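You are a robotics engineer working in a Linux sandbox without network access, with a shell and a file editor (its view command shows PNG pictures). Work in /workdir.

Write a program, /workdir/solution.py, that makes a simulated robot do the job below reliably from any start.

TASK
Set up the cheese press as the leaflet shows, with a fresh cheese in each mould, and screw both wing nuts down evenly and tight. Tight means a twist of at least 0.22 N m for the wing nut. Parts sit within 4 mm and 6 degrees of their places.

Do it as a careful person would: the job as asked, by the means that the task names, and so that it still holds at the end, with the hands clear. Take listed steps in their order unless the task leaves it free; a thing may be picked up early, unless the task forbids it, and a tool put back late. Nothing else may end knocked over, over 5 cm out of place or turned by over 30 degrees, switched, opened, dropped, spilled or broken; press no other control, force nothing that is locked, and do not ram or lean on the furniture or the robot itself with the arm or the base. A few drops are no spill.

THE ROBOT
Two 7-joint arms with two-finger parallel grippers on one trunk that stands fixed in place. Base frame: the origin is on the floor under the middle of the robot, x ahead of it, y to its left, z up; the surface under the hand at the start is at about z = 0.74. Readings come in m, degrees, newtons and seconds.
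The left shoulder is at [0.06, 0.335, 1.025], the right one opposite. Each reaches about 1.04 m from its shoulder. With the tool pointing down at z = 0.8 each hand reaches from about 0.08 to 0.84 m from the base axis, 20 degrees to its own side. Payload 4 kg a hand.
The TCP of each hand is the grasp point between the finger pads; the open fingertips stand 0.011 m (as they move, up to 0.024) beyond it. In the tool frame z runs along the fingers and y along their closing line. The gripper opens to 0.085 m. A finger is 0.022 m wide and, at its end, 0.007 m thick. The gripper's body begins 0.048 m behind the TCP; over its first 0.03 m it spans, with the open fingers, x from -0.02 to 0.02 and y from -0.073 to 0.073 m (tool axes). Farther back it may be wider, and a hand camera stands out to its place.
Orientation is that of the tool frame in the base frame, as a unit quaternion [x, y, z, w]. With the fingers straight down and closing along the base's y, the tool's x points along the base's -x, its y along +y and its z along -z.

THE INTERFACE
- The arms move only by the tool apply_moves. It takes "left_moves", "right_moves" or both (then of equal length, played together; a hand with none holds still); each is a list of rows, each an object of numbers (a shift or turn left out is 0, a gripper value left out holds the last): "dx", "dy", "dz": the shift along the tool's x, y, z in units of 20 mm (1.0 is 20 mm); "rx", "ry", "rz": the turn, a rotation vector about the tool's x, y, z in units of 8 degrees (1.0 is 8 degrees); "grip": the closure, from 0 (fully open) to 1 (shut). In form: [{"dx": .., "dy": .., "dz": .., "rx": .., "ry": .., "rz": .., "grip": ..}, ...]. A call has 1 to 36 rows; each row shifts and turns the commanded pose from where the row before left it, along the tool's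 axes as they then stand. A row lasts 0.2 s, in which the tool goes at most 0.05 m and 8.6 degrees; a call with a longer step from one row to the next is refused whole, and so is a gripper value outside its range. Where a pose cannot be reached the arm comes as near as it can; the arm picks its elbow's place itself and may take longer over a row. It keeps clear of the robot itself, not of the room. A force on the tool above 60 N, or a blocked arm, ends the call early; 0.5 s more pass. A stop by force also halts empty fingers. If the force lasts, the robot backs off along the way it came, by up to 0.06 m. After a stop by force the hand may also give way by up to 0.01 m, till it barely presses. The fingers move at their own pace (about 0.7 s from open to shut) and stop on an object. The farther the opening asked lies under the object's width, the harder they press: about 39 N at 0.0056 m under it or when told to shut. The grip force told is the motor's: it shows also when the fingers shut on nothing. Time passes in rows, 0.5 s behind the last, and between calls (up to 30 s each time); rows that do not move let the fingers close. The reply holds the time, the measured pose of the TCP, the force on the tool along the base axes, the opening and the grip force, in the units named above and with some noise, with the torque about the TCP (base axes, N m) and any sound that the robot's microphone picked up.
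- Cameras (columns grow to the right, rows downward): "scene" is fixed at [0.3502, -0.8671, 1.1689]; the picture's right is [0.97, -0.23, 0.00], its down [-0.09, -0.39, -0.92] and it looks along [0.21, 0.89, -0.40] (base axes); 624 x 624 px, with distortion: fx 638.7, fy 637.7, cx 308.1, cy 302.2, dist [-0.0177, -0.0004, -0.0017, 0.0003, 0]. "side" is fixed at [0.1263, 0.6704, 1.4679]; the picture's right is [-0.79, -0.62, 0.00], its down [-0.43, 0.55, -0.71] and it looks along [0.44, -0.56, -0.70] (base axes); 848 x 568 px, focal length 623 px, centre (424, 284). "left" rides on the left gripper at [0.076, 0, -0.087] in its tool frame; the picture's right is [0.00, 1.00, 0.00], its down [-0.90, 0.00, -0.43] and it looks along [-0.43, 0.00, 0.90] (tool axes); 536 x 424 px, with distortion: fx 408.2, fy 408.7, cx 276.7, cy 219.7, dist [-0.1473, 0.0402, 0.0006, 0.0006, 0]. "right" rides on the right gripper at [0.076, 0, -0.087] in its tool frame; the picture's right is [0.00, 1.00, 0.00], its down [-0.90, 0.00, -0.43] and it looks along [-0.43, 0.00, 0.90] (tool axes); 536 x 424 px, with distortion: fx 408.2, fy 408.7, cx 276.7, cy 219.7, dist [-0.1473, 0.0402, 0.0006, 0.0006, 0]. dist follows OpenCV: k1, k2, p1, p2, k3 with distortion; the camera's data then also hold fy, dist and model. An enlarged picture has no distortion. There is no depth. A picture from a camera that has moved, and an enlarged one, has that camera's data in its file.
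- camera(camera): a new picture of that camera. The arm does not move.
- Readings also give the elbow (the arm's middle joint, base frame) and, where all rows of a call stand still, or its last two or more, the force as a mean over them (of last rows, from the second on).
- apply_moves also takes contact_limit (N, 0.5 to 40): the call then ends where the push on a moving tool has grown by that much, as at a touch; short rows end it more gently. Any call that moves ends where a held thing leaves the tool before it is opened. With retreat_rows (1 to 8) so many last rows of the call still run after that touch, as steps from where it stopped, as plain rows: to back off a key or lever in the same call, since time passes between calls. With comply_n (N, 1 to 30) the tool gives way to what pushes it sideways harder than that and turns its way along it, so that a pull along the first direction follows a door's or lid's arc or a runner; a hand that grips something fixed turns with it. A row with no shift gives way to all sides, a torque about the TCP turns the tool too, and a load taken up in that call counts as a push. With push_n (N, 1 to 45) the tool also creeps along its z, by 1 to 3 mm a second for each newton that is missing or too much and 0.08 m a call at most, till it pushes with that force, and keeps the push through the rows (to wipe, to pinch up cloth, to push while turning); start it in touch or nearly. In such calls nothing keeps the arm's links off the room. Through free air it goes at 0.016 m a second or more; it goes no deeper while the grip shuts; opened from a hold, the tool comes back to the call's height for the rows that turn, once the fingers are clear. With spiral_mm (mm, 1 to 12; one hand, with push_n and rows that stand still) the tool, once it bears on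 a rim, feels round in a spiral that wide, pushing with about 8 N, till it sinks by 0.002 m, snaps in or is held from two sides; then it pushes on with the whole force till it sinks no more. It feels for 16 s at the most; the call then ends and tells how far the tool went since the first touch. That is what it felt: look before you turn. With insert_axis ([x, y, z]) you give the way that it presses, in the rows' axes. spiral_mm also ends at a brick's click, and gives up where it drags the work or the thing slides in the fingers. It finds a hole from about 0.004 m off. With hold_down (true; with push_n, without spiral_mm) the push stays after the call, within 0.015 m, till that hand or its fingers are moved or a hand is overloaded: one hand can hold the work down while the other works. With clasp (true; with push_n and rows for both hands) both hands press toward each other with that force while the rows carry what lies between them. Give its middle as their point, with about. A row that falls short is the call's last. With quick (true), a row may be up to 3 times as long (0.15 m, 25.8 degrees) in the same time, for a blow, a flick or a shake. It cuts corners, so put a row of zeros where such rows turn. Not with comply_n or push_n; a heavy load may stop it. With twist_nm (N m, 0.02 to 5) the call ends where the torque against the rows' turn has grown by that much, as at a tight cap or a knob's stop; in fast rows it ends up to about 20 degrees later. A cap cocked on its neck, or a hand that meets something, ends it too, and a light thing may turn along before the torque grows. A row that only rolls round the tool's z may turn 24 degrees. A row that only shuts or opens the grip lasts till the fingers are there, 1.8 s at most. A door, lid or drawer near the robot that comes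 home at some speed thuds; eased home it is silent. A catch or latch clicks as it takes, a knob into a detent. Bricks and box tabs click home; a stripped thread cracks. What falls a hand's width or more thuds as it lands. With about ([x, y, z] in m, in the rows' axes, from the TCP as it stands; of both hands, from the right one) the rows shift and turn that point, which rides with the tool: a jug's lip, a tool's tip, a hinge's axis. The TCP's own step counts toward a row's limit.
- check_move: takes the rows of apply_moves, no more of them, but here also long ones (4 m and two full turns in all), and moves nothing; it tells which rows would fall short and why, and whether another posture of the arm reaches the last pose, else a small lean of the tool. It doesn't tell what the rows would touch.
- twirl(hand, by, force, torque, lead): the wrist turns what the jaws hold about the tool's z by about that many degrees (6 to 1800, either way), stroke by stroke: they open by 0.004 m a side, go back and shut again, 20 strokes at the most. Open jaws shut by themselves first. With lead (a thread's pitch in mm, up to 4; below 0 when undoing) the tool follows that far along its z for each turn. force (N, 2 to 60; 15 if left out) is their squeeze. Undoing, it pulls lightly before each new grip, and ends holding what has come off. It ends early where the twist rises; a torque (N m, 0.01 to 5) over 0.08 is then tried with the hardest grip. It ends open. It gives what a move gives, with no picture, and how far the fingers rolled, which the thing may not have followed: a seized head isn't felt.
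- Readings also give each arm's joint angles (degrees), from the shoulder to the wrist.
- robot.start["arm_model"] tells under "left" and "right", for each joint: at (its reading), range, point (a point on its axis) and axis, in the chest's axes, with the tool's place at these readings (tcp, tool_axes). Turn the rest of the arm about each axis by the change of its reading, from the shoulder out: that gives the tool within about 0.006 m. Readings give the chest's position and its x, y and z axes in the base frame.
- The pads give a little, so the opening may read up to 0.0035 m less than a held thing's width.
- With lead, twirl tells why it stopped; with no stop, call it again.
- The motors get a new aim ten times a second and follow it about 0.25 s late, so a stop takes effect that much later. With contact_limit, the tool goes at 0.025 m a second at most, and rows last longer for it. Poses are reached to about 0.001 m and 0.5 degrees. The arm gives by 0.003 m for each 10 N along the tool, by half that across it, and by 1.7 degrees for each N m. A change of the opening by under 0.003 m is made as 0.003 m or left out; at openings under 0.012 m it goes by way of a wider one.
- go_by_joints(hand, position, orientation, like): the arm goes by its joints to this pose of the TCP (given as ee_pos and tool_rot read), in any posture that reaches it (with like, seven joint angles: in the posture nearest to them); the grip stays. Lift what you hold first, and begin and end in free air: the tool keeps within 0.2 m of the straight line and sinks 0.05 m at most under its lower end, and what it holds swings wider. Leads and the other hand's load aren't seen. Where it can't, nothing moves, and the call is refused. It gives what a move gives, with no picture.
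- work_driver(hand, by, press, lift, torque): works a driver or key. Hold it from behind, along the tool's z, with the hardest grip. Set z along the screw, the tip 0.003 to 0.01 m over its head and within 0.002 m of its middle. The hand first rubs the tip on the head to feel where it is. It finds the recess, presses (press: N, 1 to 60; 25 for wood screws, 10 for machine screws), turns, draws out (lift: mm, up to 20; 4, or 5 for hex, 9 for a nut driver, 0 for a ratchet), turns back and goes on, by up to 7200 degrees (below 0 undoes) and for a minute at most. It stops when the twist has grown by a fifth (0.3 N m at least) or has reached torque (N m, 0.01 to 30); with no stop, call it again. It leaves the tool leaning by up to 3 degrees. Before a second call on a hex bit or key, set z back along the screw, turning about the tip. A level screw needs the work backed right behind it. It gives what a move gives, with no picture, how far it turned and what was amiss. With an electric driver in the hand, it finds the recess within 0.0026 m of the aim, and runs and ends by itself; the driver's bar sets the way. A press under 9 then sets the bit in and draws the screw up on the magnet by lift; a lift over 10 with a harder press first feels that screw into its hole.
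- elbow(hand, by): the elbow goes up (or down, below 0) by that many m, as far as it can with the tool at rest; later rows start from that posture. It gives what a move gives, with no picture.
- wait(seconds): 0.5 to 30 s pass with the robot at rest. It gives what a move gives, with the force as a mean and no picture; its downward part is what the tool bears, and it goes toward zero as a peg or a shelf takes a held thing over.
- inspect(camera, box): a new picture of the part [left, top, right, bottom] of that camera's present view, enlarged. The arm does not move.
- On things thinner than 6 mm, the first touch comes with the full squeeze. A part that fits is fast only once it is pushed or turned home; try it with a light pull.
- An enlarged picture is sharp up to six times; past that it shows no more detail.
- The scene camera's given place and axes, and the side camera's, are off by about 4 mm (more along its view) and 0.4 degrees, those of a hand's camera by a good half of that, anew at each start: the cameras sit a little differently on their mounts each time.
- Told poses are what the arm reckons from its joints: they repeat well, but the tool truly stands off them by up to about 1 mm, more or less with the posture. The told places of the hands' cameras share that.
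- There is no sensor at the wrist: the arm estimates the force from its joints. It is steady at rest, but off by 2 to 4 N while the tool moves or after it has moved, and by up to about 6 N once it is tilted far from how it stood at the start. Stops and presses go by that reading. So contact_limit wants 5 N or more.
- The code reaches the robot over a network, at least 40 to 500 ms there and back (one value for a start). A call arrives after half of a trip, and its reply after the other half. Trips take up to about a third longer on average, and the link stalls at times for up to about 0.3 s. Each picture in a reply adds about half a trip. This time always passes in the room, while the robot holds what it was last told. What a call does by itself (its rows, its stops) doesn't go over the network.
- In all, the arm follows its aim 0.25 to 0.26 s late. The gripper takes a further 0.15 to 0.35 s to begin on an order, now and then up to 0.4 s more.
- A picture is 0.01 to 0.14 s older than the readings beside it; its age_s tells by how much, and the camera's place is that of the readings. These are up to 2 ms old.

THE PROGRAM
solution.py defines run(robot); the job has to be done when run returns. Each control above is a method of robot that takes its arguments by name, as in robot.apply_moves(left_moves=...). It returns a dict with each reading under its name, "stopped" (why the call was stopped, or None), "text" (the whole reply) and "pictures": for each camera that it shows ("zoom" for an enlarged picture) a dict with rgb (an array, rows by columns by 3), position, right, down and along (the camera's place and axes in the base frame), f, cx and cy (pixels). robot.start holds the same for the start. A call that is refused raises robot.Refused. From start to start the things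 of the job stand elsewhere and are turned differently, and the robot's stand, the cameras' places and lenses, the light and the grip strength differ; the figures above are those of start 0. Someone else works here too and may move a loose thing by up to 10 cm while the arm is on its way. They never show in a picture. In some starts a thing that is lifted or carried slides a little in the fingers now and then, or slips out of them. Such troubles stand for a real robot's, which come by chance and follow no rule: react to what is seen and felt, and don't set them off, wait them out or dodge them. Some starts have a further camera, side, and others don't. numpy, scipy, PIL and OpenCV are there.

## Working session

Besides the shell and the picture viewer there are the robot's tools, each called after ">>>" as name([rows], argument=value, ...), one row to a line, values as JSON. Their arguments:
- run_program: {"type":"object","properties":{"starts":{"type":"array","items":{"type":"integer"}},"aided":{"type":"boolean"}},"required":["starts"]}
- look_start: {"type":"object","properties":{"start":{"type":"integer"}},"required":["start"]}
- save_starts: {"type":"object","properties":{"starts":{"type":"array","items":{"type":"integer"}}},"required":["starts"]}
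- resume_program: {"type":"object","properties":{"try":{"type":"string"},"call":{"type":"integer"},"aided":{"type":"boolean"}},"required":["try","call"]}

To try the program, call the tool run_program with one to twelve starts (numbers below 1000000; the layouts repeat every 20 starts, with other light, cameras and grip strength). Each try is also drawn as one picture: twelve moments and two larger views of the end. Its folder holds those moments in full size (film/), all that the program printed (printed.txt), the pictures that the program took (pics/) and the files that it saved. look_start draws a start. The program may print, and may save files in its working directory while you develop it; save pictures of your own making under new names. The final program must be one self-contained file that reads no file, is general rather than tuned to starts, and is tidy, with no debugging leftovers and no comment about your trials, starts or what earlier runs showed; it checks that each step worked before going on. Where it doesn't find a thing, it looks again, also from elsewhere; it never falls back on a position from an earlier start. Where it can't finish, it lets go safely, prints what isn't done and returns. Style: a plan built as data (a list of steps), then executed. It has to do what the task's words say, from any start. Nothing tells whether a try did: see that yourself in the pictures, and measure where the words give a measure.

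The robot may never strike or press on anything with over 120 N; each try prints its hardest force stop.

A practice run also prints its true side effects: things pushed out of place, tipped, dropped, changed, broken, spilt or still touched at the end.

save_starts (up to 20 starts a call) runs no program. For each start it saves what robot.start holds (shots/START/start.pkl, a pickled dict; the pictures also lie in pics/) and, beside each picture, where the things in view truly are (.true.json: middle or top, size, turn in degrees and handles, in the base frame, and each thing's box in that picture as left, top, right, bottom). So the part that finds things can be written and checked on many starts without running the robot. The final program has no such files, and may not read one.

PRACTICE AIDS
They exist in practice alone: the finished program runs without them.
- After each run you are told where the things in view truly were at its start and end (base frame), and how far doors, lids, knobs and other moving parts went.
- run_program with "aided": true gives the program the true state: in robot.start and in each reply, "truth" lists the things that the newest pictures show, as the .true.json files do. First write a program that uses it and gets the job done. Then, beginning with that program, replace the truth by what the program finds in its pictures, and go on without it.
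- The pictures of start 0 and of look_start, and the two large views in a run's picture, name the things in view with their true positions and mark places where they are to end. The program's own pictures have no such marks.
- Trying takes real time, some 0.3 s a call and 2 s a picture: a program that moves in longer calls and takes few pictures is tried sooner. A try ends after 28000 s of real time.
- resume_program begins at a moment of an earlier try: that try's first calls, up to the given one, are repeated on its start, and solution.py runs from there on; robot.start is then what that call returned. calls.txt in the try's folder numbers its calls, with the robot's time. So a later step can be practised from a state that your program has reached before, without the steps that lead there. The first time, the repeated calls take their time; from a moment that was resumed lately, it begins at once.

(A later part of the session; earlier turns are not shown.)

>>> run_program(starts=[61,65,68,69,70,71,74,76,78,79,80,82], aided=true)

```text
start 61: the program ran to its end; ended at 646 s after 312 calls; force stops 0; side effects: none; picture: runs/041_start61/film.png
truly, at the start (base frame, m): cheese press base middle [0.53, 0.068, 0.819], turned -88.0 degrees; whey pan middle [0.386, 0.237, 0.75], turned -89.0 degrees; draining board middle [0.36, -0.175, 0.758], turned 111.0 degrees; cheese mould middle [0.535, 0.297, 0.765], turned 172.0 degrees; fresh cheese middle [0.353, 0.468, 0.762], turned -154.0 degrees; follower middle [0.622, 0.306, 0.755], turned 160.0 degrees; pusher block middle [0.348, 0.058, 0.755], turned 130.0 degrees; washer middle [0.502, -0.131, 0.759], turned -80.0 degrees; cheese mould middle [0.668, 0.486, 0.765], turned -96.0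 degrees; fresh cheese middle [0.444, 0.475, 0.762], turned -6.0 degrees; follower middle [0.488, 0.384, 0.755], turned -58.0 degrees; pusher block middle [0.648, -0.148, 0.755], turned 125.0 degrees; washer middle [0.511, -0.18, 0.759], turned -80.0 degrees; crossbar middle [0.74, -0.198, 0.75], turned 78.0 degrees; wing nut middle [0.566, -0.297, 0.749], turned 13.0 degrees; wing nut middle [0.486, -0.354, 0.749], turned -54.0 degrees
truly, at the end (base frame, m): cheese press base middle [0.53, 0.068, 0.819], turned -88.0 degrees; whey pan middle [0.53, 0.068, 0.776], turned -87.0 degrees; draining board middle [0.53, 0.069, 0.788], turned 94.0 degrees; cheese mould middle [0.532, 0.023, 0.803], turned 115.0 degrees; fresh cheese middle [0.526, 0.113, 0.8], turned -150.0 degrees; follower middle [0.533, 0.023, 0.837], turned 120.0 degrees; pusher block middle [0.533, 0.022, 0.849], turned 134.0 degrees; washer middle [0.524, 0.183, 0.886], turned 3.0 degrees; cheese mould middle [0.527, 0.114, 0.803], turned -62.0 degrees; fresh cheese middle [0.533, 0.023, 0.8], turned -2.0 degrees; follower middle [0.528, 0.115, 0.837], turned -84.0 degrees; pusher block middle [0.529, 0.115, 0.849], turned 159.0 degrees; washer middle [0.535, -0.047, 0.886], turned -90.0 degrees; crossbar middle [0.53, 0.069, 0.874], turned -88.0 degrees; wing nut middle [0.337, -0.057, 0.751], turned -122.0 degrees; wing nut middle [0.486, -0.354, 0.749], turned -54.0 degrees
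fit the whey pan: the fingers met something on their way to the whey pan
fit the whey pan: the whey pan is not where it was
fit the crossbar: the crossbar stays 3.8 mm above its place
fit the crossbar: the crossbar stays 3.7 mm above its place
fit the right wing nut: it found no way there; nothing moved
fit the right wing nut: it found no way there; nothing moved
fit the right wing nut: it found no way there; nothing moved
fit the right wing nut: it found no way there; nothing moved
fit the right wing nut: it found no way there; nothing moved
fit the right wing nut: it found no way there; nothing moved
fit the right wing nut: it found no way there; nothing moved
fit the right wing nut: it found no way there; nothing moved
fit the right wing nut: it found no way there; nothing moved
fit the right wing nut: it found no way there; nothing moved
fit the right wing nut: it found no way there; nothing moved
fit the right wing nut: it found no way there; nothing moved
Giving up: it went wrong 12 times. Not done: fit the right wing nut; fit the left wing nut; run the right wing nut down; run the left wing nut down; draw both nuts snug; tighten both nuts; take the hands away

start 65: the program ran to its end; ended at 1512 s after 609 calls; force stops 0; side effects: none; picture: runs/041_start65/film.png
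truly, at the start (base frame, m): cheese press base middle [0.558, -0.028, 0.819], turned -92.0 degrees; whey pan middle [0.388, 0.141, 0.75], turned -89.0 degrees; draining board middle [0.383, -0.116, 0.758], turned -75.0 degrees; cheese mould middle [0.548, 0.17, 0.765], turned 96.0 degrees; fresh cheese middle [0.64, 0.201, 0.762], turned 85.0 degrees; follower middle [0.433, 0.382, 0.755], turned -46.0 degrees; pusher block middle [0.398, -0.398, 0.755], turned -44.0 degrees; washer middle [0.409, -0.257, 0.759], turned -105.0 degrees; cheese mould middle [0.347, 0.289, 0.765], turned -84.0 degrees; fresh cheese middle [0.506, 0.279, 0.762], turned 66.0 degrees; follower middle [0.594, 0.352, 0.755], turned 125.0 degrees; pusher block middle [0.513, -0.327, 0.755], turned 165.0 degrees; washer middle [0.396, -0.305, 0.759], turned -105.0 degrees; crossbar middle [0.653, -0.361, 0.75], turned 56.0 degrees; wing nut middle [0.316, -0.292, 0.749], turned -77.0 degrees; wing nut middle [0.359, -0.489, 0.749], turned 80.0 degrees
truly, at the end (base frame, m): cheese press base middle [0.557, -0.029, 0.819], turned -93.0 degrees; whey pan middle [0.559, -0.029, 0.775], turned -93.0 degrees; draining board middle [0.558, -0.028, 0.787], turned -93.0 degrees; cheese mould middle [0.557, -0.074, 0.802], turned -12.0 degrees; fresh cheese middle [0.558, -0.074, 0.799], turned 54.0 degrees; follower middle [0.56, 0.017, 0.837], turned -18.0 degrees; pusher block middle [0.56, 0.017, 0.848], turned -1.0 degrees; washer middle [0.553, -0.143, 0.885], turned -108.0 degrees; cheese mould middle [0.56, 0.018, 0.802], turned -147.0 degrees; fresh cheese middle [0.562, 0.018, 0.799], turned 32.0 degrees; follower middle [0.556, -0.074, 0.837], turned 83.0 degrees; pusher block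 middle [0.556, -0.074, 0.848], turned -152.0 degrees; washer middle [0.563, 0.086, 0.885], turned -70.0 degrees; crossbar middle [0.558, -0.028, 0.873], turned 87.0 degrees; wing nut middle [0.562, 0.086, 0.899], turned -97.0 degrees; wing nut middle [0.552, -0.143, 0.899], turned 76.0 degrees
fit the left cheese: the cheese slipped out of the fingers
fit the right follower: the follower slipped out of the fingers
fit the left wing nut: the wing nut slipped out of the fingers
twist at the nuts: 0.60 N m, 0.40 N m
twist at the nuts: 0.55 N m, 0.59 N m
The press is set up and both wing nuts are tight.

start 68: the program ran to its end; ended at 1434 s after 609 calls; force stops 0; side effects: none; picture: runs/041_start68/film.png
truly, at the start (base frame, m): cheese press base middle [0.566, -0.047, 0.819], turned -91.0 degrees; whey pan middle [0.389, 0.075, 0.75], turned -88.0 degrees; draining board middle [0.417, -0.142, 0.758], turned -97.0 degrees; cheese mould middle [0.471, 0.374, 0.765], turned 168.0 degrees; fresh cheese middle [0.571, 0.375, 0.762], turned 151.0 degrees; follower middle [0.699, 0.075, 0.755], turned -3.0 degrees; pusher block middle [0.463, -0.321, 0.755], turned 146.0 degrees; washer middle [0.581, -0.259, 0.759], turned -103.0 degrees; cheese mould middle [0.376, 0.347, 0.765], turned -1.0 degrees; fresh cheese middle [0.471, 0.273, 0.762], turned -169.0 degrees; follower middle [0.59, 0.227, 0.755], turned 84.0 degrees; pusher block middle [0.745, -0.363, 0.755], turned -29.0 degrees; washer middle [0.57, -0.307, 0.759], turned -103.0 degrees; crossbar middle [0.695, -0.139, 0.75], turned 81.0 degrees; wing nut middle [0.373, -0.282, 0.749], turned 42.0 degrees; wing nut middle [0.376, -0.446, 0.749], turned 14.0 degrees
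truly, at the end (base frame, m): cheese press base middle [0.565, -0.047, 0.819], turned -91.0 degrees; whey pan middle [0.566, -0.046, 0.775], turned -90.0 degrees; draining board middle [0.566, -0.047, 0.787], turned -90.0 degrees; cheese mould middle [0.566, 0.0, 0.802], turned -159.0 degrees; fresh cheese middle [0.565, -0.002, 0.799], turned 165.0 degrees; follower middle [0.567, 0.0, 0.837], turned 28.0 degrees; pusher block middle [0.566, -0.09, 0.848], turned -169.0 degrees; washer middle [0.568, 0.069, 0.885], turned -114.0 degrees; cheese mould middle [0.565, -0.092, 0.802], turned 30.0 degrees; fresh cheese middle [0.566, -0.093, 0.799], turned 162.0 degrees; follower middle [0.566, -0.091, 0.837], turned 55.0 degrees; pusher block middle [0.567, 0.0, 0.848], turned 3.0 degrees; washer middle [0.564, -0.162, 0.885], turned -102.0 degrees; crossbar middle [0.566, -0.046, 0.873], turned 89.0 degrees; wing nut middle [0.564, -0.162, 0.899], turned 90.0 degrees; wing nut middle [0.567, 0.068, 0.899], turned 11.0 degrees
fit the left follower: the follower stays 4.5 mm above its place
fit the left wing nut: it found no way there; nothing moved
fit the left wing nut: it found no way there; nothing moved
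fit the left wing nut: it found no way there; nothing moved
fit the left wing nut: it found no way there; nothing moved
fit the left wing nut: it found no way there; nothing moved
fit the left wing nut: it found no way there; nothing moved
fit the left wing nut: it found no way there; nothing moved
fit the left wing nut: row 28 steps farther than a row can; nothing moved
fit the left wing nut: row 22 steps farther than a row can; nothing moved
twist at the nuts: 0.26 N m, 0.45 N m
twist at the nuts: 0.70 N m, 0.67 N m
The press is set up and both wing nuts are tight.

start 69: the program ran to its end; ended at 857 s after 360 calls; force stops 0; side effects: none; picture: runs/041_start69/film.png
truly, at the start (base frame, m): cheese press base middle [0.514, -0.035, 0.819], turned 97.0 degrees; whey pan middle [0.354, 0.06, 0.75], turned -95.0 degrees; draining board middle [0.32, -0.14, 0.758], turned -90.0 degrees; cheese mould middle [0.331, 0.201, 0.765], turned -91.0 degrees; fresh cheese middle [0.289, 0.327, 0.762], turned -38.0 degrees; follower middle [0.53, 0.202, 0.755], turned 145.0 degrees; pusher block middle [0.327, -0.277, 0.755], turned 177.0 degrees; washer middle [0.448, -0.242, 0.759], turned -78.0 degrees; cheese mould middle [0.415, 0.393, 0.765], turned -136.0 degrees; fresh cheese middle [0.422, 0.26, 0.762], turned 16.0 degrees; follower middle [0.509, 0.312, 0.755], turned 104.0 degrees; pusher block middle [0.528, -0.375, 0.755], turned -124.0 degrees; washer middle [0.459, -0.29, 0.759], turned -78.0 degrees; crossbar middle [0.649, -0.404, 0.75], turned 92.0 degrees; wing nut middle [0.269, -0.352, 0.749], turned 173.0 degrees; wing nut middle [0.36, -0.492, 0.749], turned 147.0 degrees
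truly, at the end (base frame, m): cheese press base middle [0.514, -0.035, 0.819], turned 97.0 degrees; whey pan middle [0.514, -0.036, 0.776], turned -82.0 degrees; draining board middle [0.514, -0.036, 0.788], turned -82.0 degrees; cheese mould middle [0.519, -0.081, 0.803], turned -83.0 degrees; fresh cheese middle [0.509, 0.011, 0.8], turned -103.0 degrees; follower middle [0.518, -0.08, 0.837], turned 126.0 degrees; pusher block middle [0.507, 0.011, 0.849], turned -159.0 degrees; washer middle [0.499, 0.079, 0.886], turned -12.0 degrees; cheese mould middle [0.507, 0.01, 0.803], turned -95.0 degrees; fresh cheese middle [0.52, -0.081, 0.8], turned -18.0 degrees; follower middle [0.507, 0.01, 0.837], turned 69.0 degrees; pusher block middle [0.518, -0.08, 0.849], turned -71.0 degrees; washer middle [0.527, -0.149, 0.886], turned -44.0 degrees; crossbar middle [0.513, -0.035, 0.874], turned -83.0 degrees; wing nut middle [0.269, -0.352, 0.749], turned 173.0 degrees; wing nut middle [0.351, -0.096, 0.751], turned -167.0 degrees
fit the right cheese: the cheese is not where it was
fit the right follower: the follower slipped out of the fingers
fit the right wing nut: the wing nut slipped out of the fingers
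fit the right wing nut: it found no way there; nothing moved
fit the right wing nut: it found no way there; nothing moved
fit the right wing nut: it found no way there; nothing moved
fit the right wing nut: it found no way there; nothing moved
fit the right wing nut: it found no way there; nothing moved
fit the right wing nut: it found no way there; nothing moved
fit the right wing nut: it found no way there; nothing moved
fit the right wing nut: it found no way there; nothing moved
fit the right wing nut: it found no way there; nothing moved
fit the right wing nut: it found no way there; nothing moved
fit the right wing nut: it found no way there; nothing moved
Giving up: it went wrong 12 times. Not done: fit the right wing nut; fit the left wing nut; run the right wing nut down; run the left wing nut down; draw both nuts snug; tighten both nuts; take the hands away
let go: it found no way there; nothing moved
let go: it found no way there; nothing moved
let go: it found no way there; nothing moved
let go: it found no way there; nothing moved
let go: row 25 steps farther than a row can; nothing moved
let go: it found no way there; nothing moved

start 70: the program ran to its end; ended at 1477 s after 569 calls; force stops 0; side effects: none; picture: runs/041_start70/film.png
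truly, at the start (base frame, m): cheese press base middle [0.461, 0.017, 0.819], turned -92.0 degrees; whey pan middle [0.297, 0.094, 0.75], turned -86.0 degrees; draining board middle [0.306, -0.156, 0.758], turned -91.0 degrees; cheese mould middle [0.291, 0.25, 0.765], turned -169.0 degrees; fresh cheese middle [0.589, 0.157, 0.762], turned -4.0 degrees; follower middle [0.545, 0.302, 0.755], turned -87.0 degrees; pusher block middle [0.376, -0.396, 0.755], turned -174.0 degrees; washer middle [0.433, -0.182, 0.759], turned -92.0 degrees; cheese mould middle [0.385, 0.27, 0.765], turned -97.0 degrees; fresh cheese middle [0.317, 0.442, 0.762], turned -127.0 degrees; follower middle [0.406, 0.427, 0.755], turned 21.0 degrees; pusher block middle [0.283, -0.33, 0.755], turned 173.0 degrees; washer middle [0.431, -0.232, 0.759], turned -92.0 degrees; crossbar middle [0.597, -0.159, 0.75], turned -99.0 degrees; wing nut middle [0.395, -0.328, 0.749], turned -120.0 degrees; wing nut middle [0.512, -0.203, 0.749], turned 11.0 degrees
truly, at the end (base frame, m): cheese press base middle [0.461, 0.017, 0.819], turned -92.0 degrees; whey pan middle [0.462, 0.017, 0.775], turned -92.0 degrees; draining board middle [0.462, 0.018, 0.787], turned -91.0 degrees; cheese mould middle [0.462, 0.063, 0.802], turned 145.0 degrees; fresh cheese middle [0.461, -0.027, 0.799], turned -34.0 degrees; follower middle [0.461, -0.029, 0.837], turned -132.0 degrees; pusher block middle [0.461, -0.029, 0.848], turned -114.0 degrees; washer middle [0.464, 0.132, 0.885], turned -49.0 degrees; cheese mould middle [0.46, -0.028, 0.802], turned -142.0 degrees; fresh cheese middle [0.462, 0.063, 0.799], turned -158.0 degrees; follower middle [0.463, 0.063, 0.837], turned 36.0 degrees; pusher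 block middle [0.463, 0.062, 0.848], turned -144.0 degrees; washer middle [0.458, -0.098, 0.885], turned -86.0 degrees; crossbar middle [0.462, 0.016, 0.873], turned -92.0 degrees; wing nut middle [0.464, 0.132, 0.899], turned -34.0 degrees; wing nut middle [0.457, -0.098, 0.899], turned -81.0 degrees
fit the whey pan: the whey pan stays 5.6 mm above its place
fit the draining board: the draining board is not where it was
fit the left wing nut: it found no way there; nothing moved
fit the left wing nut: it found no way there; nothing moved
fit the left wing nut: it found no way there; nothing moved
fit the left wing nut: it found no way there; nothing moved
fit the left wing nut: it found no way there; nothing moved
fit the left wing nut: it found no way there; nothing moved
fit the left wing nut: it found no way there; nothing moved
fit the left wing nut: it found no way there; nothing moved
twist at the nuts: 0.34 N m, 0.28 N m
twist at the nuts: 0.61 N m, 0.52 N m
The press is set up and both wing nuts are tight.

start 71: the program ran to its end; ended at 1557 s after 682 calls; force stops 0; side effects: none; picture: runs/041_start71/film.png
truly, at the start (base frame, m): cheese press base middle [0.505, 0.063, 0.819], turned -89.0 degrees; whey pan middle [0.365, 0.159, 0.75], turned -91.0 degrees; draining board middle [0.37, -0.04, 0.758], turned -90.0 degrees; cheese mould middle [0.38, 0.329, 0.765], turned 79.0 degrees; fresh cheese middle [0.464, 0.28, 0.762], turned -160.0 degrees; follower middle [0.617, 0.262, 0.755], turned -171.0 degrees; pusher block middle [0.291, -0.075, 0.755], turned 1.0 degrees; washer middle [0.491, -0.185, 0.759], turned -99.0 degrees; cheese mould middle [0.375, 0.463, 0.765], turned 19.0 degrees; fresh cheese middle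 [0.497, 0.361, 0.762], turned 101.0 degrees; follower middle [0.594, 0.428, 0.755], turned -6.0 degrees; pusher block middle [0.336, -0.187, 0.755], turned 100.0 degrees; washer middle [0.483, -0.235, 0.759], turned -99.0 degrees; crossbar middle [0.762, -0.141, 0.75], turned 2.0 degrees; wing nut middle [0.537, -0.318, 0.749], turned -11.0 degrees; wing nut middle [0.416, -0.3, 0.749], turned 1.0 degrees
truly, at the end (base frame, m): cheese press base middle [0.504, 0.063, 0.819], turned -89.0 degrees; whey pan middle [0.505, 0.062, 0.775], turned -89.0 degrees; draining board middle [0.504, 0.062, 0.787], turned -89.0 degrees; cheese mould middle [0.505, 0.017, 0.802], turned 50.0 degrees; fresh cheese middle [0.504, 0.017, 0.799], turned 169.0 degrees; follower middle [0.505, 0.018, 0.837], turned 144.0 degrees; pusher block middle [0.506, 0.018, 0.848], turned 0.0 degrees; washer middle [0.503, 0.178, 0.885], turned -51.0 degrees; cheese mould middle [0.503, 0.109, 0.802], turned 48.0 degrees; fresh cheese middle [0.502, 0.109, 0.799], turned 72.0 degrees; follower middle [0.504, 0.109, 0.837], turned -35.0 degrees; pusher block middle [0.504, 0.109, 0.848], turned 117.0 degrees; washer middle [0.507, -0.052, 0.885], turned -94.0 degrees; crossbar middle [0.505, 0.063, 0.873], turned 91.0 degrees; wing nut middle [0.502, 0.178, 0.899], turned -23.0 degrees; wing nut middle [0.506, -0.052, 0.899], turned 94.0 degrees
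fit the left pusher block: the pusher block is not where it was
fit the right wing nut: it found no way there; nothing moved
fit the right wing nut: it found no way there; nothing moved
fit the right wing nut: it found no way there; nothing moved
fit the right wing nut: it found no way there; nothing moved
fit the right wing nut: it found no way there; nothing moved
fit the right wing nut: it found no way there; nothing moved
fit the right wing nut: it found no way there; nothing moved
fit the left wing nut: it found no way there; nothing moved
fit the left wing nut: it found no way there; nothing moved
fit the left wing nut: it found no way there; nothing moved
fit the left wing nut: it found no way there; nothing moved
fit the left wing nut: it found no way there; nothing moved
fit the left wing nut: it found no way there; nothing moved
twist at the nuts: 0.34 N m, 0.64 N m
twist at the nuts: 0.54 N m, 0.71 N m
The press is set up and both wing nuts are tight.

start 74: the program ran to its end; ended at 957 s after 420 calls; force stops 0; side effects: none; picture: runs/041_start74/film.png
truly, at the start (base frame, m): cheese press base middle [0.611, -0.036, 0.819], turned -88.0 degrees; whey pan middle [0.45, 0.108, 0.75], turned -100.0 degrees; draining board middle [0.457, -0.122, 0.758], turned -86.0 degrees; cheese mould middle [0.569, 0.187, 0.765], turned 65.0 degrees; fresh cheese middle [0.57, 0.403, 0.762], turned -109.0 degrees; follower middle [0.689, 0.203, 0.755], turned 2.0 degrees; pusher block middle [0.746, -0.349, 0.755], turned -58.0 degrees; washer middle [0.57, -0.241, 0.759], turned -105.0 degrees; cheese mould middle [0.441, 0.347, 0.765], turned -56.0 degrees; fresh cheese middle [0.536, 0.285, 0.762], turned 173.0 degrees; follower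 middle [0.705, 0.346, 0.755], turned 151.0 degrees; pusher block middle [0.648, -0.398, 0.755], turned 52.0 degrees; washer middle [0.557, -0.29, 0.759], turned -105.0 degrees; crossbar middle [0.743, -0.144, 0.75], turned 96.0 degrees; wing nut middle [0.455, -0.299, 0.749], turned -19.0 degrees; wing nut middle [0.821, -0.189, 0.749], turned 103.0 degrees
truly, at the end (base frame, m): cheese press base middle [0.611, -0.036, 0.819], turned -88.0 degrees; whey pan middle [0.612, -0.037, 0.776], turned -88.0 degrees; draining board middle [0.612, -0.036, 0.788], turned -88.0 degrees; cheese mould middle [0.614, -0.082, 0.803], turned 21.0 degrees; fresh cheese middle [0.612, 0.01, 0.8], turned -120.0 degrees; follower middle [0.612, 0.01, 0.837], turned -10.0 degrees; pusher block middle [0.612, 0.009, 0.849], turned -15.0 degrees; washer middle [0.607, 0.078, 0.886], turned -75.0 degrees; cheese mould middle [0.611, 0.01, 0.803], turned -112.0 degrees; fresh cheese middle [0.614, -0.082, 0.8], turned 131.0 degrees; follower middle [0.615, -0.082, 0.837], turned 89.0 degrees; pusher block middle [0.615, -0.083, 0.849], turned 100.0 degrees; washer middle [0.614, -0.151, 0.886], turned -98.0 degrees; crossbar middle [0.612, -0.036, 0.874], turned -89.0 degrees; wing nut middle [0.614, -0.151, 0.906], turned -132.0 degrees; wing nut middle [0.429, 0.099, 0.751], turned 163.0 degrees
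fit the whey pan: the whey pan stays 7.6 mm above its place
fit the right cheese: the cheese slipped out of the fingers
fit the crossbar: the crossbar slipped out of the fingers
fit the left washer: the washer slipped out of the fingers
fit the left wing nut: it found no way there; nothing moved
fit the left wing nut: it found no way there; nothing moved
fit the left wing nut: it found no way there; nothing moved
fit the left wing nut: it found no way there; nothing moved
fit the left wing nut: it found no way there; nothing moved
fit the left wing nut: it found no way there; nothing moved
fit the left wing nut: it found no way there; nothing moved
fit the left wing nut: it found no way there; nothing moved
fit the left wing nut: it found no way there; nothing moved
fit the left wing nut: it found no way there; nothing moved
fit the left wing nut: it found no way there; nothing moved
fit the left wing nut: it found no way there; nothing moved
Giving up: it went wrong 12 times. Not done: fit the left wing nut; run the right wing nut down; run the left wing nut down; draw both nuts snug; tighten both nuts; take the hands away
let go: row 35 steps farther than a row can; nothing moved
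let go: row 26 steps farther than a row can; nothing moved
let go: it found no way there; nothing moved

start 76: the program ran to its end; ended at 1512 s after 602 calls; force stops 0; side effects: none; picture: runs/041_start76/film.png
truly, at the start (base frame, m): cheese press base middle [0.519, 0.002, 0.819], turned -95.0 degrees; whey pan middle [0.359, 0.103, 0.75], turned -89.0 degrees; draining board middle [0.37, -0.09, 0.758], turned -90.0 degrees; cheese mould middle [0.318, 0.291, 0.765], turned -81.0 degrees; fresh cheese middle [0.47, 0.414, 0.762], turned -119.0 degrees; follower middle [0.614, 0.239, 0.755], turned -121.0 degrees; pusher block middle [0.447, -0.229, 0.755], turned -144.0 degrees; washer middle [0.547, -0.22, 0.759], turned -67.0 degrees; cheese mould middle [0.366, 0.379, 0.765], turned 105.0 degrees; fresh cheese middle [0.41, 0.269, 0.762], turned -101.0 degrees; follower middle [0.589, 0.354, 0.755], turned -21.0 degrees; pusher block middle [0.459, -0.386, 0.755], turned -151.0 degrees; washer middle [0.566, -0.266, 0.759], turned -67.0 degrees; crossbar middle [0.658, -0.305, 0.75], turned 88.0 degrees; wing nut middle [0.379, -0.456, 0.749], turned -125.0 degrees; wing nut middle [0.682, -0.125, 0.749], turned -51.0 degrees
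truly, at the end (base frame, m): cheese press base middle [0.518, 0.003, 0.819], turned -95.0 degrees; whey pan middle [0.518, 0.002, 0.776], turned -95.0 degrees; draining board middle [0.518, 0.002, 0.787], turned -94.0 degrees; cheese mould middle [0.521, 0.047, 0.803], turned -131.0 degrees; fresh cheese middle [0.52, 0.046, 0.8], turned -94.0 degrees; follower middle [0.522, 0.047, 0.837], turned -125.0 degrees; pusher block middle [0.515, -0.042, 0.848], turned -118.0 degrees; washer middle [0.528, 0.118, 0.886], turned -15.0 degrees; cheese mould middle [0.514, -0.043, 0.802], turned 39.0 degrees; fresh cheese middle [0.514, -0.044, 0.799], turned -135.0 degrees; follower middle [0.515, -0.042, 0.837], turned -68.0 degrees; pusher block middle [0.522, 0.048, 0.848], turned -95.0 degrees; washer middle [0.509, -0.111, 0.885], turned -43.0 degrees; crossbar middle [0.519, 0.004, 0.873], turned 85.0 degrees; wing nut middle [0.528, 0.118, 0.899], turned -114.0 degrees; wing nut middle [0.509, -0.112, 0.899], turned -105.0 degrees
fit the left mould: the mould stays 3.7 mm above its place
fit the left mould: the mould stays 3.8 mm above its place
fit the left mould: the mould stays 3.5 mm above its place
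fit the left follower: the follower stays 3.3 mm above its place
fit the left wing nut: it found no way there; nothing moved
fit the left wing nut: it found no way there; nothing moved
fit the left wing nut: it found no way there; nothing moved
fit the left wing nut: it found no way there; nothing moved
fit the left wing nut: it found no way there; nothing moved
fit the left wing nut: it found no way there; nothing moved
fit the left wing nut: it found no way there; nothing moved
twist at the nuts: 0.35 N m, 0.32 N m
twist at the nuts: 0.69 N m, 0.71 N m
The press is set up and both wing nuts are tight.

start 78: the program ran to its end; ended at 1322 s after 577 calls; force stops 0; side effects: none; picture: runs/041_start78/film.png
truly, at the start (base frame, m): cheese press base middle [0.697, 0.06, 0.819], turned 109.0 degrees; whey pan middle [0.516, 0.045, 0.75], turned -87.0 degrees; draining board middle [0.511, -0.173, 0.758], turned -99.0 degrees; cheese mould middle [0.467, 0.277, 0.765], turned 154.0 degrees; fresh cheese middle [0.725, 0.374, 0.762], turned -69.0 degrees; follower middle [0.641, 0.387, 0.755], turned 163.0 degrees; pusher block middle [0.543, -0.369, 0.755], turned -25.0 degrees; washer middle [0.754, -0.157, 0.759], turned -126.0 degrees; cheese mould middle [0.591, 0.291, 0.765], turned 129.0 degrees; fresh cheese middle [0.494, 0.383, 0.762], turned 1.0 degrees; follower middle [0.72, 0.275, 0.755], turned -35.0 degrees; pusher block middle [0.544, -0.46, 0.755], turned 151.0 degrees; washer middle [0.724, -0.198, 0.759], turned -126.0 degrees; crossbar middle [0.761, -0.397, 0.75], turned 82.0 degrees; wing nut middle [0.855, -0.226, 0.749], turned -105.0 degrees; wing nut middle [0.648, -0.393, 0.749], turned 53.0 degrees
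truly, at the end (base frame, m): cheese press base middle [0.697, 0.06, 0.819], turned 109.0 degrees; whey pan middle [0.697, 0.06, 0.775], turned -71.0 degrees; draining board middle [0.697, 0.06, 0.787], turned -71.0 degrees; cheese mould middle [0.682, 0.103, 0.802], turned 128.0 degrees; fresh cheese middle [0.683, 0.103, 0.799], turned -108.0 degrees; follower middle [0.681, 0.103, 0.837], turned -45.0 degrees; pusher block middle [0.68, 0.103, 0.848], turned 40.0 degrees; washer middle [0.659, 0.169, 0.885], turned -109.0 degrees; cheese mould middle [0.712, 0.017, 0.802], turned 103.0 degrees; fresh cheese middle [0.713, 0.016, 0.799], turned 153.0 degrees; follower middle [0.711, 0.018, 0.837], turned -79.0 degrees; pusher block middle [0.711, 0.018, 0.848], turned 153.0 degrees; washer middle [0.734, -0.048, 0.885], turned -123.0 degrees; crossbar middle [0.696, 0.061, 0.873], turned -71.0 degrees; wing nut middle [0.734, -0.048, 0.898], turned 130.0 degrees; wing nut middle [0.659, 0.169, 0.899], turned -100.0 degrees
fit the left wing nut: it found no way there; nothing moved
fit the left wing nut: it found no way there; nothing moved
fit the left wing nut: it found no way there; nothing moved
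fit the left wing nut: it found no way there; nothing moved
fit the left wing nut: it found no way there; nothing moved
fit the left wing nut: it found no way there; nothing moved
fit the left wing nut: it found no way there; nothing moved
fit the left wing nut: it found no way there; nothing moved
run the left wing nut down: the fingers do not get astride the wing nut
twist at the nuts: 0.58 N m, 0.64 N m
twist at the nuts: 0.84 N m, 0.53 N m
The press is set up and both wing nuts are tight.

start 79: the program ran to its end; ended at 599 s after 303 calls; force stops 0; side effects: cp nut0 is still touched; picture: runs/041_start79/film.png
truly, at the start (base frame, m): cheese press base middle [0.512, 0.06, 0.819], turned -92.0 degrees; whey pan middle [0.343, 0.154, 0.75], turned -89.0 degrees; draining board middle [0.37, -0.04, 0.758], turned -90.0 degrees; cheese mould middle [0.333, 0.337, 0.765], turned 63.0 degrees; fresh cheese middle [0.425, 0.415, 0.762], turned 165.0 degrees; follower middle [0.648, 0.044, 0.755], turned -137.0 degrees; pusher block middle [0.309, -0.167, 0.755], turned -174.0 degrees; washer middle [0.467, -0.18, 0.759], turned -95.0 degrees; cheese mould middle [0.638, 0.268, 0.765], turned 160.0 degrees; fresh cheese middle [0.662, 0.367, 0.762], turned 164.0 degrees; follower middle [0.443, 0.498, 0.755], turned -16.0 degrees; pusher block middle [0.538, -0.132, 0.755], turned 145.0 degrees; washer middle [0.462, -0.23, 0.759], turned -95.0 degrees; crossbar middle [0.683, -0.21, 0.75], turned -81.0 degrees; wing nut middle [0.373, -0.299, 0.749], turned -147.0 degrees; wing nut middle [0.523, -0.405, 0.749], turned -51.0 degrees
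truly, at the end (base frame, m): cheese press base middle [0.512, 0.06, 0.819], turned -92.0 degrees; whey pan middle [0.513, 0.06, 0.776], turned -92.0 degrees; draining board middle [0.512, 0.06, 0.788], turned -92.0 degrees; cheese mould middle [0.514, 0.106, 0.803], turned 1.0 degrees; fresh cheese middle [0.51, 0.014, 0.8], turned 101.0 degrees; follower middle [0.512, 0.015, 0.837], turned -155.0 degrees; pusher block middle [0.514, 0.105, 0.849], turned -145.0 degrees; washer middle [0.517, 0.175, 0.886], turned -72.0 degrees; cheese mould middle [0.511, 0.014, 0.803], turned 98.0 degrees; fresh cheese middle [0.514, 0.107, 0.8], turned 133.0 degrees; follower middle [0.514, 0.105, 0.837], turned 27.0 degrees; pusher block middle [0.512, 0.014, 0.849], turned 156.0 degrees; washer middle [0.509, -0.055, 0.886], turned -93.0 degrees; crossbar middle [0.513, 0.06, 0.874], turned -92.0 degrees; wing nut middle [0.381, -0.296, 1.91], turned 74.0 degrees; wing nut middle [0.523, -0.405, 0.749], turned -51.0 degrees
fit the right wing nut: it found no way there; nothing moved
fit the right wing nut: it found no way there; nothing moved
fit the right wing nut: it found no way there; nothing moved
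fit the right wing nut: it found no way there; nothing moved
fit the right wing nut: it found no way there; nothing moved
fit the right wing nut: it found no way there; nothing moved
fit the right wing nut: it found no way there; nothing moved
fit the right wing nut: it found no way there; nothing moved
fit the right wing nut: it found no way there; nothing moved
fit the right wing nut: it found no way there; nothing moved
fit the right wing nut: it found no way there; nothing moved
fit the right wing nut: it found no way there; nothing moved
Giving up: it went wrong 12 times. Not done: fit the right wing nut; fit the left wing nut; run the right wing nut down; run the left wing nut down; draw both nuts snug; tighten both nuts; take the hands away
let go: it found no way there; nothing moved
let go: it found no way there; nothing moved
let go: it found no way there; nothing moved
let go: it found no way there; nothing moved
let go: it found no way there; nothing moved
let go: it found no way there; nothing moved
let go: it found no way there; nothing moved
let go: it found no way there; nothing moved
let go: it found no way there; nothing moved
let go: row 5 steps farther than a row can; nothing moved
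let go: row 5 steps farther than a row can; nothing moved
let go: row 5 steps farther than a row can; nothing moved

start 80: the program ran to its end; ended at 881 s after 365 calls; force stops 0; side effects: none; picture: runs/041_start80/film.png
truly, at the start (base frame, m): cheese press base middle [0.609, 0.029, 0.819], turned -89.0 degrees; whey pan middle [0.471, 0.118, 0.75], turned -93.0 degrees; draining board middle [0.448, -0.094, 0.758], turned -96.0 degrees; cheese mould middle [0.457, 0.278, 0.765], turned -74.0 degrees; fresh cheese middle [0.504, 0.411, 0.762], turned -9.0 degrees; follower middle [0.749, 0.202, 0.755], turned -89.0 degrees; pusher block middle [0.7, -0.249, 0.755], turned 70.0 degrees; washer middle [0.609, -0.222, 0.759], turned -88.0 degrees; cheese mould middle [0.598, 0.394, 0.765], turned -21.0 degrees; fresh cheese middle [0.583, 0.231, 0.762], turned -120.0 degrees; follower middle [0.429, 0.428, 0.755], turned 78.0 degrees; pusher block middle [0.534, -0.27, 0.755], turned -80.0 degrees; washer middle [0.611, -0.271, 0.759], turned -88.0 degrees; crossbar middle [0.751, -0.016, 0.75], turned 90.0 degrees; wing nut middle [0.715, -0.353, 0.749], turned 65.0 degrees; wing nut middle [0.536, -0.405, 0.749], turned 165.0 degrees
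truly, at the end (base frame, m): cheese press base middle [0.609, 0.029, 0.819], turned -89.0 degrees; whey pan middle [0.61, 0.028, 0.776], turned -89.0 degrees; draining board middle [0.609, 0.028, 0.788], turned -88.0 degrees; cheese mould middle [0.608, 0.074, 0.803], turned -115.0 degrees; fresh cheese middle [0.609, 0.074, 0.8], turned 10.0 degrees; follower middle [0.61, -0.016, 0.837], turned -147.0 degrees; pusher block middle [0.609, 0.075, 0.849], turned 89.0 degrees; washer middle [0.606, 0.144, 0.886], turned 7.0 degrees; cheese mould middle [0.61, -0.017, 0.803], turned -78.0 degrees; fresh cheese middle [0.61, -0.018, 0.8], turned -131.0 degrees; follower middle [0.609, 0.075, 0.837], turned 110.0 degrees; pusher block middle [0.61, -0.015, 0.849], turned -46.0 degrees; washer middle [0.611, -0.086, 0.886], turned -81.0 degrees; crossbar middle [0.61, 0.028, 0.874], turned 91.0 degrees; wing nut middle [0.455, -0.099, 0.751], turned 47.0 degrees; wing nut middle [0.536, -0.405, 0.749], turned 165.0 degrees
fit the left follower: the follower slipped out of the fingers
fit the crossbar: the crossbar slipped out of the fingers
fit the right wing nut: the wing nut is not where it was
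fit the right wing nut: it found no way there; nothing moved
fit the right wing nut: it found no way there; nothing moved
fit the right wing nut: it found no way there; nothing moved
fit the right wing nut: it found no way there; nothing moved
fit the right wing nut: it found no way there; nothing moved
fit the right wing nut: it found no way there; nothing moved
fit the right wing nut: row 26 steps farther than a row can; nothing moved
fit the right wing nut: row 18 steps farther than a row can; nothing moved
fit the right wing nut: it found no way there; nothing moved
fit the right wing nut: it found no way there; nothing moved
fit the right wing nut: row 24 steps farther than a row can; nothing moved
Giving up: it went wrong 12 times. Not done: fit the right wing nut; fit the left wing nut; run the right wing nut down; run the left wing nut down; draw both nuts snug; tighten both nuts; take the hands away
let go: it found no way there; nothing moved
let go: the left arm fell 196 mm short
let go: it found no way there; nothing moved

start 82: the program ran to its end; ended at 786 s after 338 calls; force stops 0; side effects: none; picture: runs/041_start82/film.png
truly, at the start (base frame, m): cheese press base middle [0.474, -0.035, 0.819], turned -96.0 degrees; whey pan middle [0.299, 0.045, 0.75], turned -90.0 degrees; draining board middle [0.307, -0.165, 0.758], turned 90.0 degrees; cheese mould middle [0.311, 0.257, 0.765], turned -106.0 degrees; fresh cheese middle [0.393, 0.357, 0.762], turned 109.0 degrees; follower middle [0.489, 0.19, 0.755], turned 48.0 degrees; pusher block middle [0.474, -0.408, 0.755], turned -87.0 degrees; washer middle [0.527, -0.241, 0.759], turned -113.0 degrees; cheese mould middle [0.276, 0.362, 0.765], turned 90.0 degrees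; fresh cheese middle [0.407, 0.279, 0.762], turned 85.0 degrees; follower middle [0.552, 0.284, 0.755], turned 106.0 degrees; pusher block middle [0.36, -0.302, 0.755], turned -19.0 degrees; washer middle [0.507, -0.287, 0.759], turned -113.0 degrees; crossbar middle [0.613, -0.092, 0.75], turned -95.0 degrees; wing nut middle [0.283, -0.335, 0.749], turned 80.0 degrees; wing nut middle [0.397, -0.414, 0.749], turned 42.0 degrees
truly, at the end (base frame, m): cheese press base middle [0.474, -0.035, 0.819], turned -96.0 degrees; whey pan middle [0.473, -0.036, 0.776], turned -96.0 degrees; draining board middle [0.473, -0.036, 0.788], turned 83.0 degrees; cheese mould middle [0.469, -0.081, 0.803], turned -68.0 degrees; fresh cheese middle [0.478, 0.01, 0.8], turned 103.0 degrees; follower middle [0.469, -0.08, 0.837], turned 11.0 degrees; pusher block middle [0.469, -0.08, 0.849], turned -35.0 degrees; washer middle [0.486, 0.079, 0.886], turned -84.0 degrees; cheese mould middle [0.477, 0.01, 0.803], turned 84.0 degrees; fresh cheese middle [0.468, -0.082, 0.8], turned 50.0 degrees; follower middle [0.478, 0.011, 0.837], turned 99.0 degrees; pusher block middle [0.478, 0.011, 0.849], turned 22.0 degrees; washer middle [0.462, -0.15, 0.886], turned -89.0 degrees; crossbar middle [0.474, -0.035, 0.874], turned -96.0 degrees; wing nut middle [0.37, -0.19, 0.751], turned -140.0 degrees; wing nut middle [0.462, -0.15, 0.906], turned -22.0 degrees
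fit the left follower: the follower is not where it was
fit the left follower: the follower stays 4.5 mm above its place
fit the right wing nut: the wing nut slipped out of the fingers
fit the right wing nut: it found no way there; nothing moved
fit the right wing nut: it found no way there; nothing moved
fit the right wing nut: it found no way there; nothing moved
fit the right wing nut: it found no way there; nothing moved
fit the right wing nut: it found no way there; nothing moved
fit the right wing nut: it found no way there; nothing moved
fit the right wing nut: it found no way there; nothing moved
Giving up: no hand can get at the wing nut. Not done: fit the left wing nut; run the right wing nut down; run the left wing nut down; draw both nuts snug; tighten both nuts; take the hands away
```

```bash
cd /workdir; ls; wc -l src/*
```

```text
dev
pics
runs
shots
solution.py
src
src_030
src_034
src_035
src_038
src_041
start0
   255 src/a_geometry.py
   191 src/b_parts.py
   303 src/c_vision.py
   298 src/d_arm.py
   254 src/e_room.py
   201 src/f_planner.py
   245 src/g_pilot.py
   357 src/h_job.py
  2104 total
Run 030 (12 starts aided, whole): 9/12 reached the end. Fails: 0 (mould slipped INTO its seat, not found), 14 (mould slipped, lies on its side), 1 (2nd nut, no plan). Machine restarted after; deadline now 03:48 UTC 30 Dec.
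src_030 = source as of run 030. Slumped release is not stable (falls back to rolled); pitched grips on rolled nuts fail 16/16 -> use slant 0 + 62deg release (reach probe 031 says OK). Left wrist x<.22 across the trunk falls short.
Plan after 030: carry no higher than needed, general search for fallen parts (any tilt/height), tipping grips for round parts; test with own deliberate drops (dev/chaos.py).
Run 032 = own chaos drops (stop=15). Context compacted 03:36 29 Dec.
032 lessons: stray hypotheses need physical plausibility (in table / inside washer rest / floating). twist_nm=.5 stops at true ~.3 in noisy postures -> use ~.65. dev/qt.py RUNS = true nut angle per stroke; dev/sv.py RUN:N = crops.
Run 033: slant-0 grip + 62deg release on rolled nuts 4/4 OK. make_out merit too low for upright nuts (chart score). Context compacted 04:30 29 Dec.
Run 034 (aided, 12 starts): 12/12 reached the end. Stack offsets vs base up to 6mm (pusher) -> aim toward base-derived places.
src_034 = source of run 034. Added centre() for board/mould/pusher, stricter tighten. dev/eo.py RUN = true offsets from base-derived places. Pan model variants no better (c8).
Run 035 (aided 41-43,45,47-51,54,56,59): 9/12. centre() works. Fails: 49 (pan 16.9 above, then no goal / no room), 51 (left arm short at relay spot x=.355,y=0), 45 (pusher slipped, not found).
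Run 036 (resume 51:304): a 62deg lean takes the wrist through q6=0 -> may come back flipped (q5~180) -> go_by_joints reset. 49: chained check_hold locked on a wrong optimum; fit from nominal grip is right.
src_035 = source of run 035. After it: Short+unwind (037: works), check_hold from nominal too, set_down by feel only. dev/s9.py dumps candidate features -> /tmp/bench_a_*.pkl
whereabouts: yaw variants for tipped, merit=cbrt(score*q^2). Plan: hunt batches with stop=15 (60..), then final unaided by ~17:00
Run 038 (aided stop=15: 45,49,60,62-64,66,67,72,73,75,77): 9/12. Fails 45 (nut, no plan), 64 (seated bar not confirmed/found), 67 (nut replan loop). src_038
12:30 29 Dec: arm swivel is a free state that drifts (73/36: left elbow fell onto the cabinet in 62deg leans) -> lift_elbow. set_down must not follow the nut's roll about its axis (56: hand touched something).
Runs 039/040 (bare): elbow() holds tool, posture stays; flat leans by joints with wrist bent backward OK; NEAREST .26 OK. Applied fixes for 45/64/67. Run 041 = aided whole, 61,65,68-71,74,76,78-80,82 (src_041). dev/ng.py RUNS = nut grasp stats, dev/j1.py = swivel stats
```

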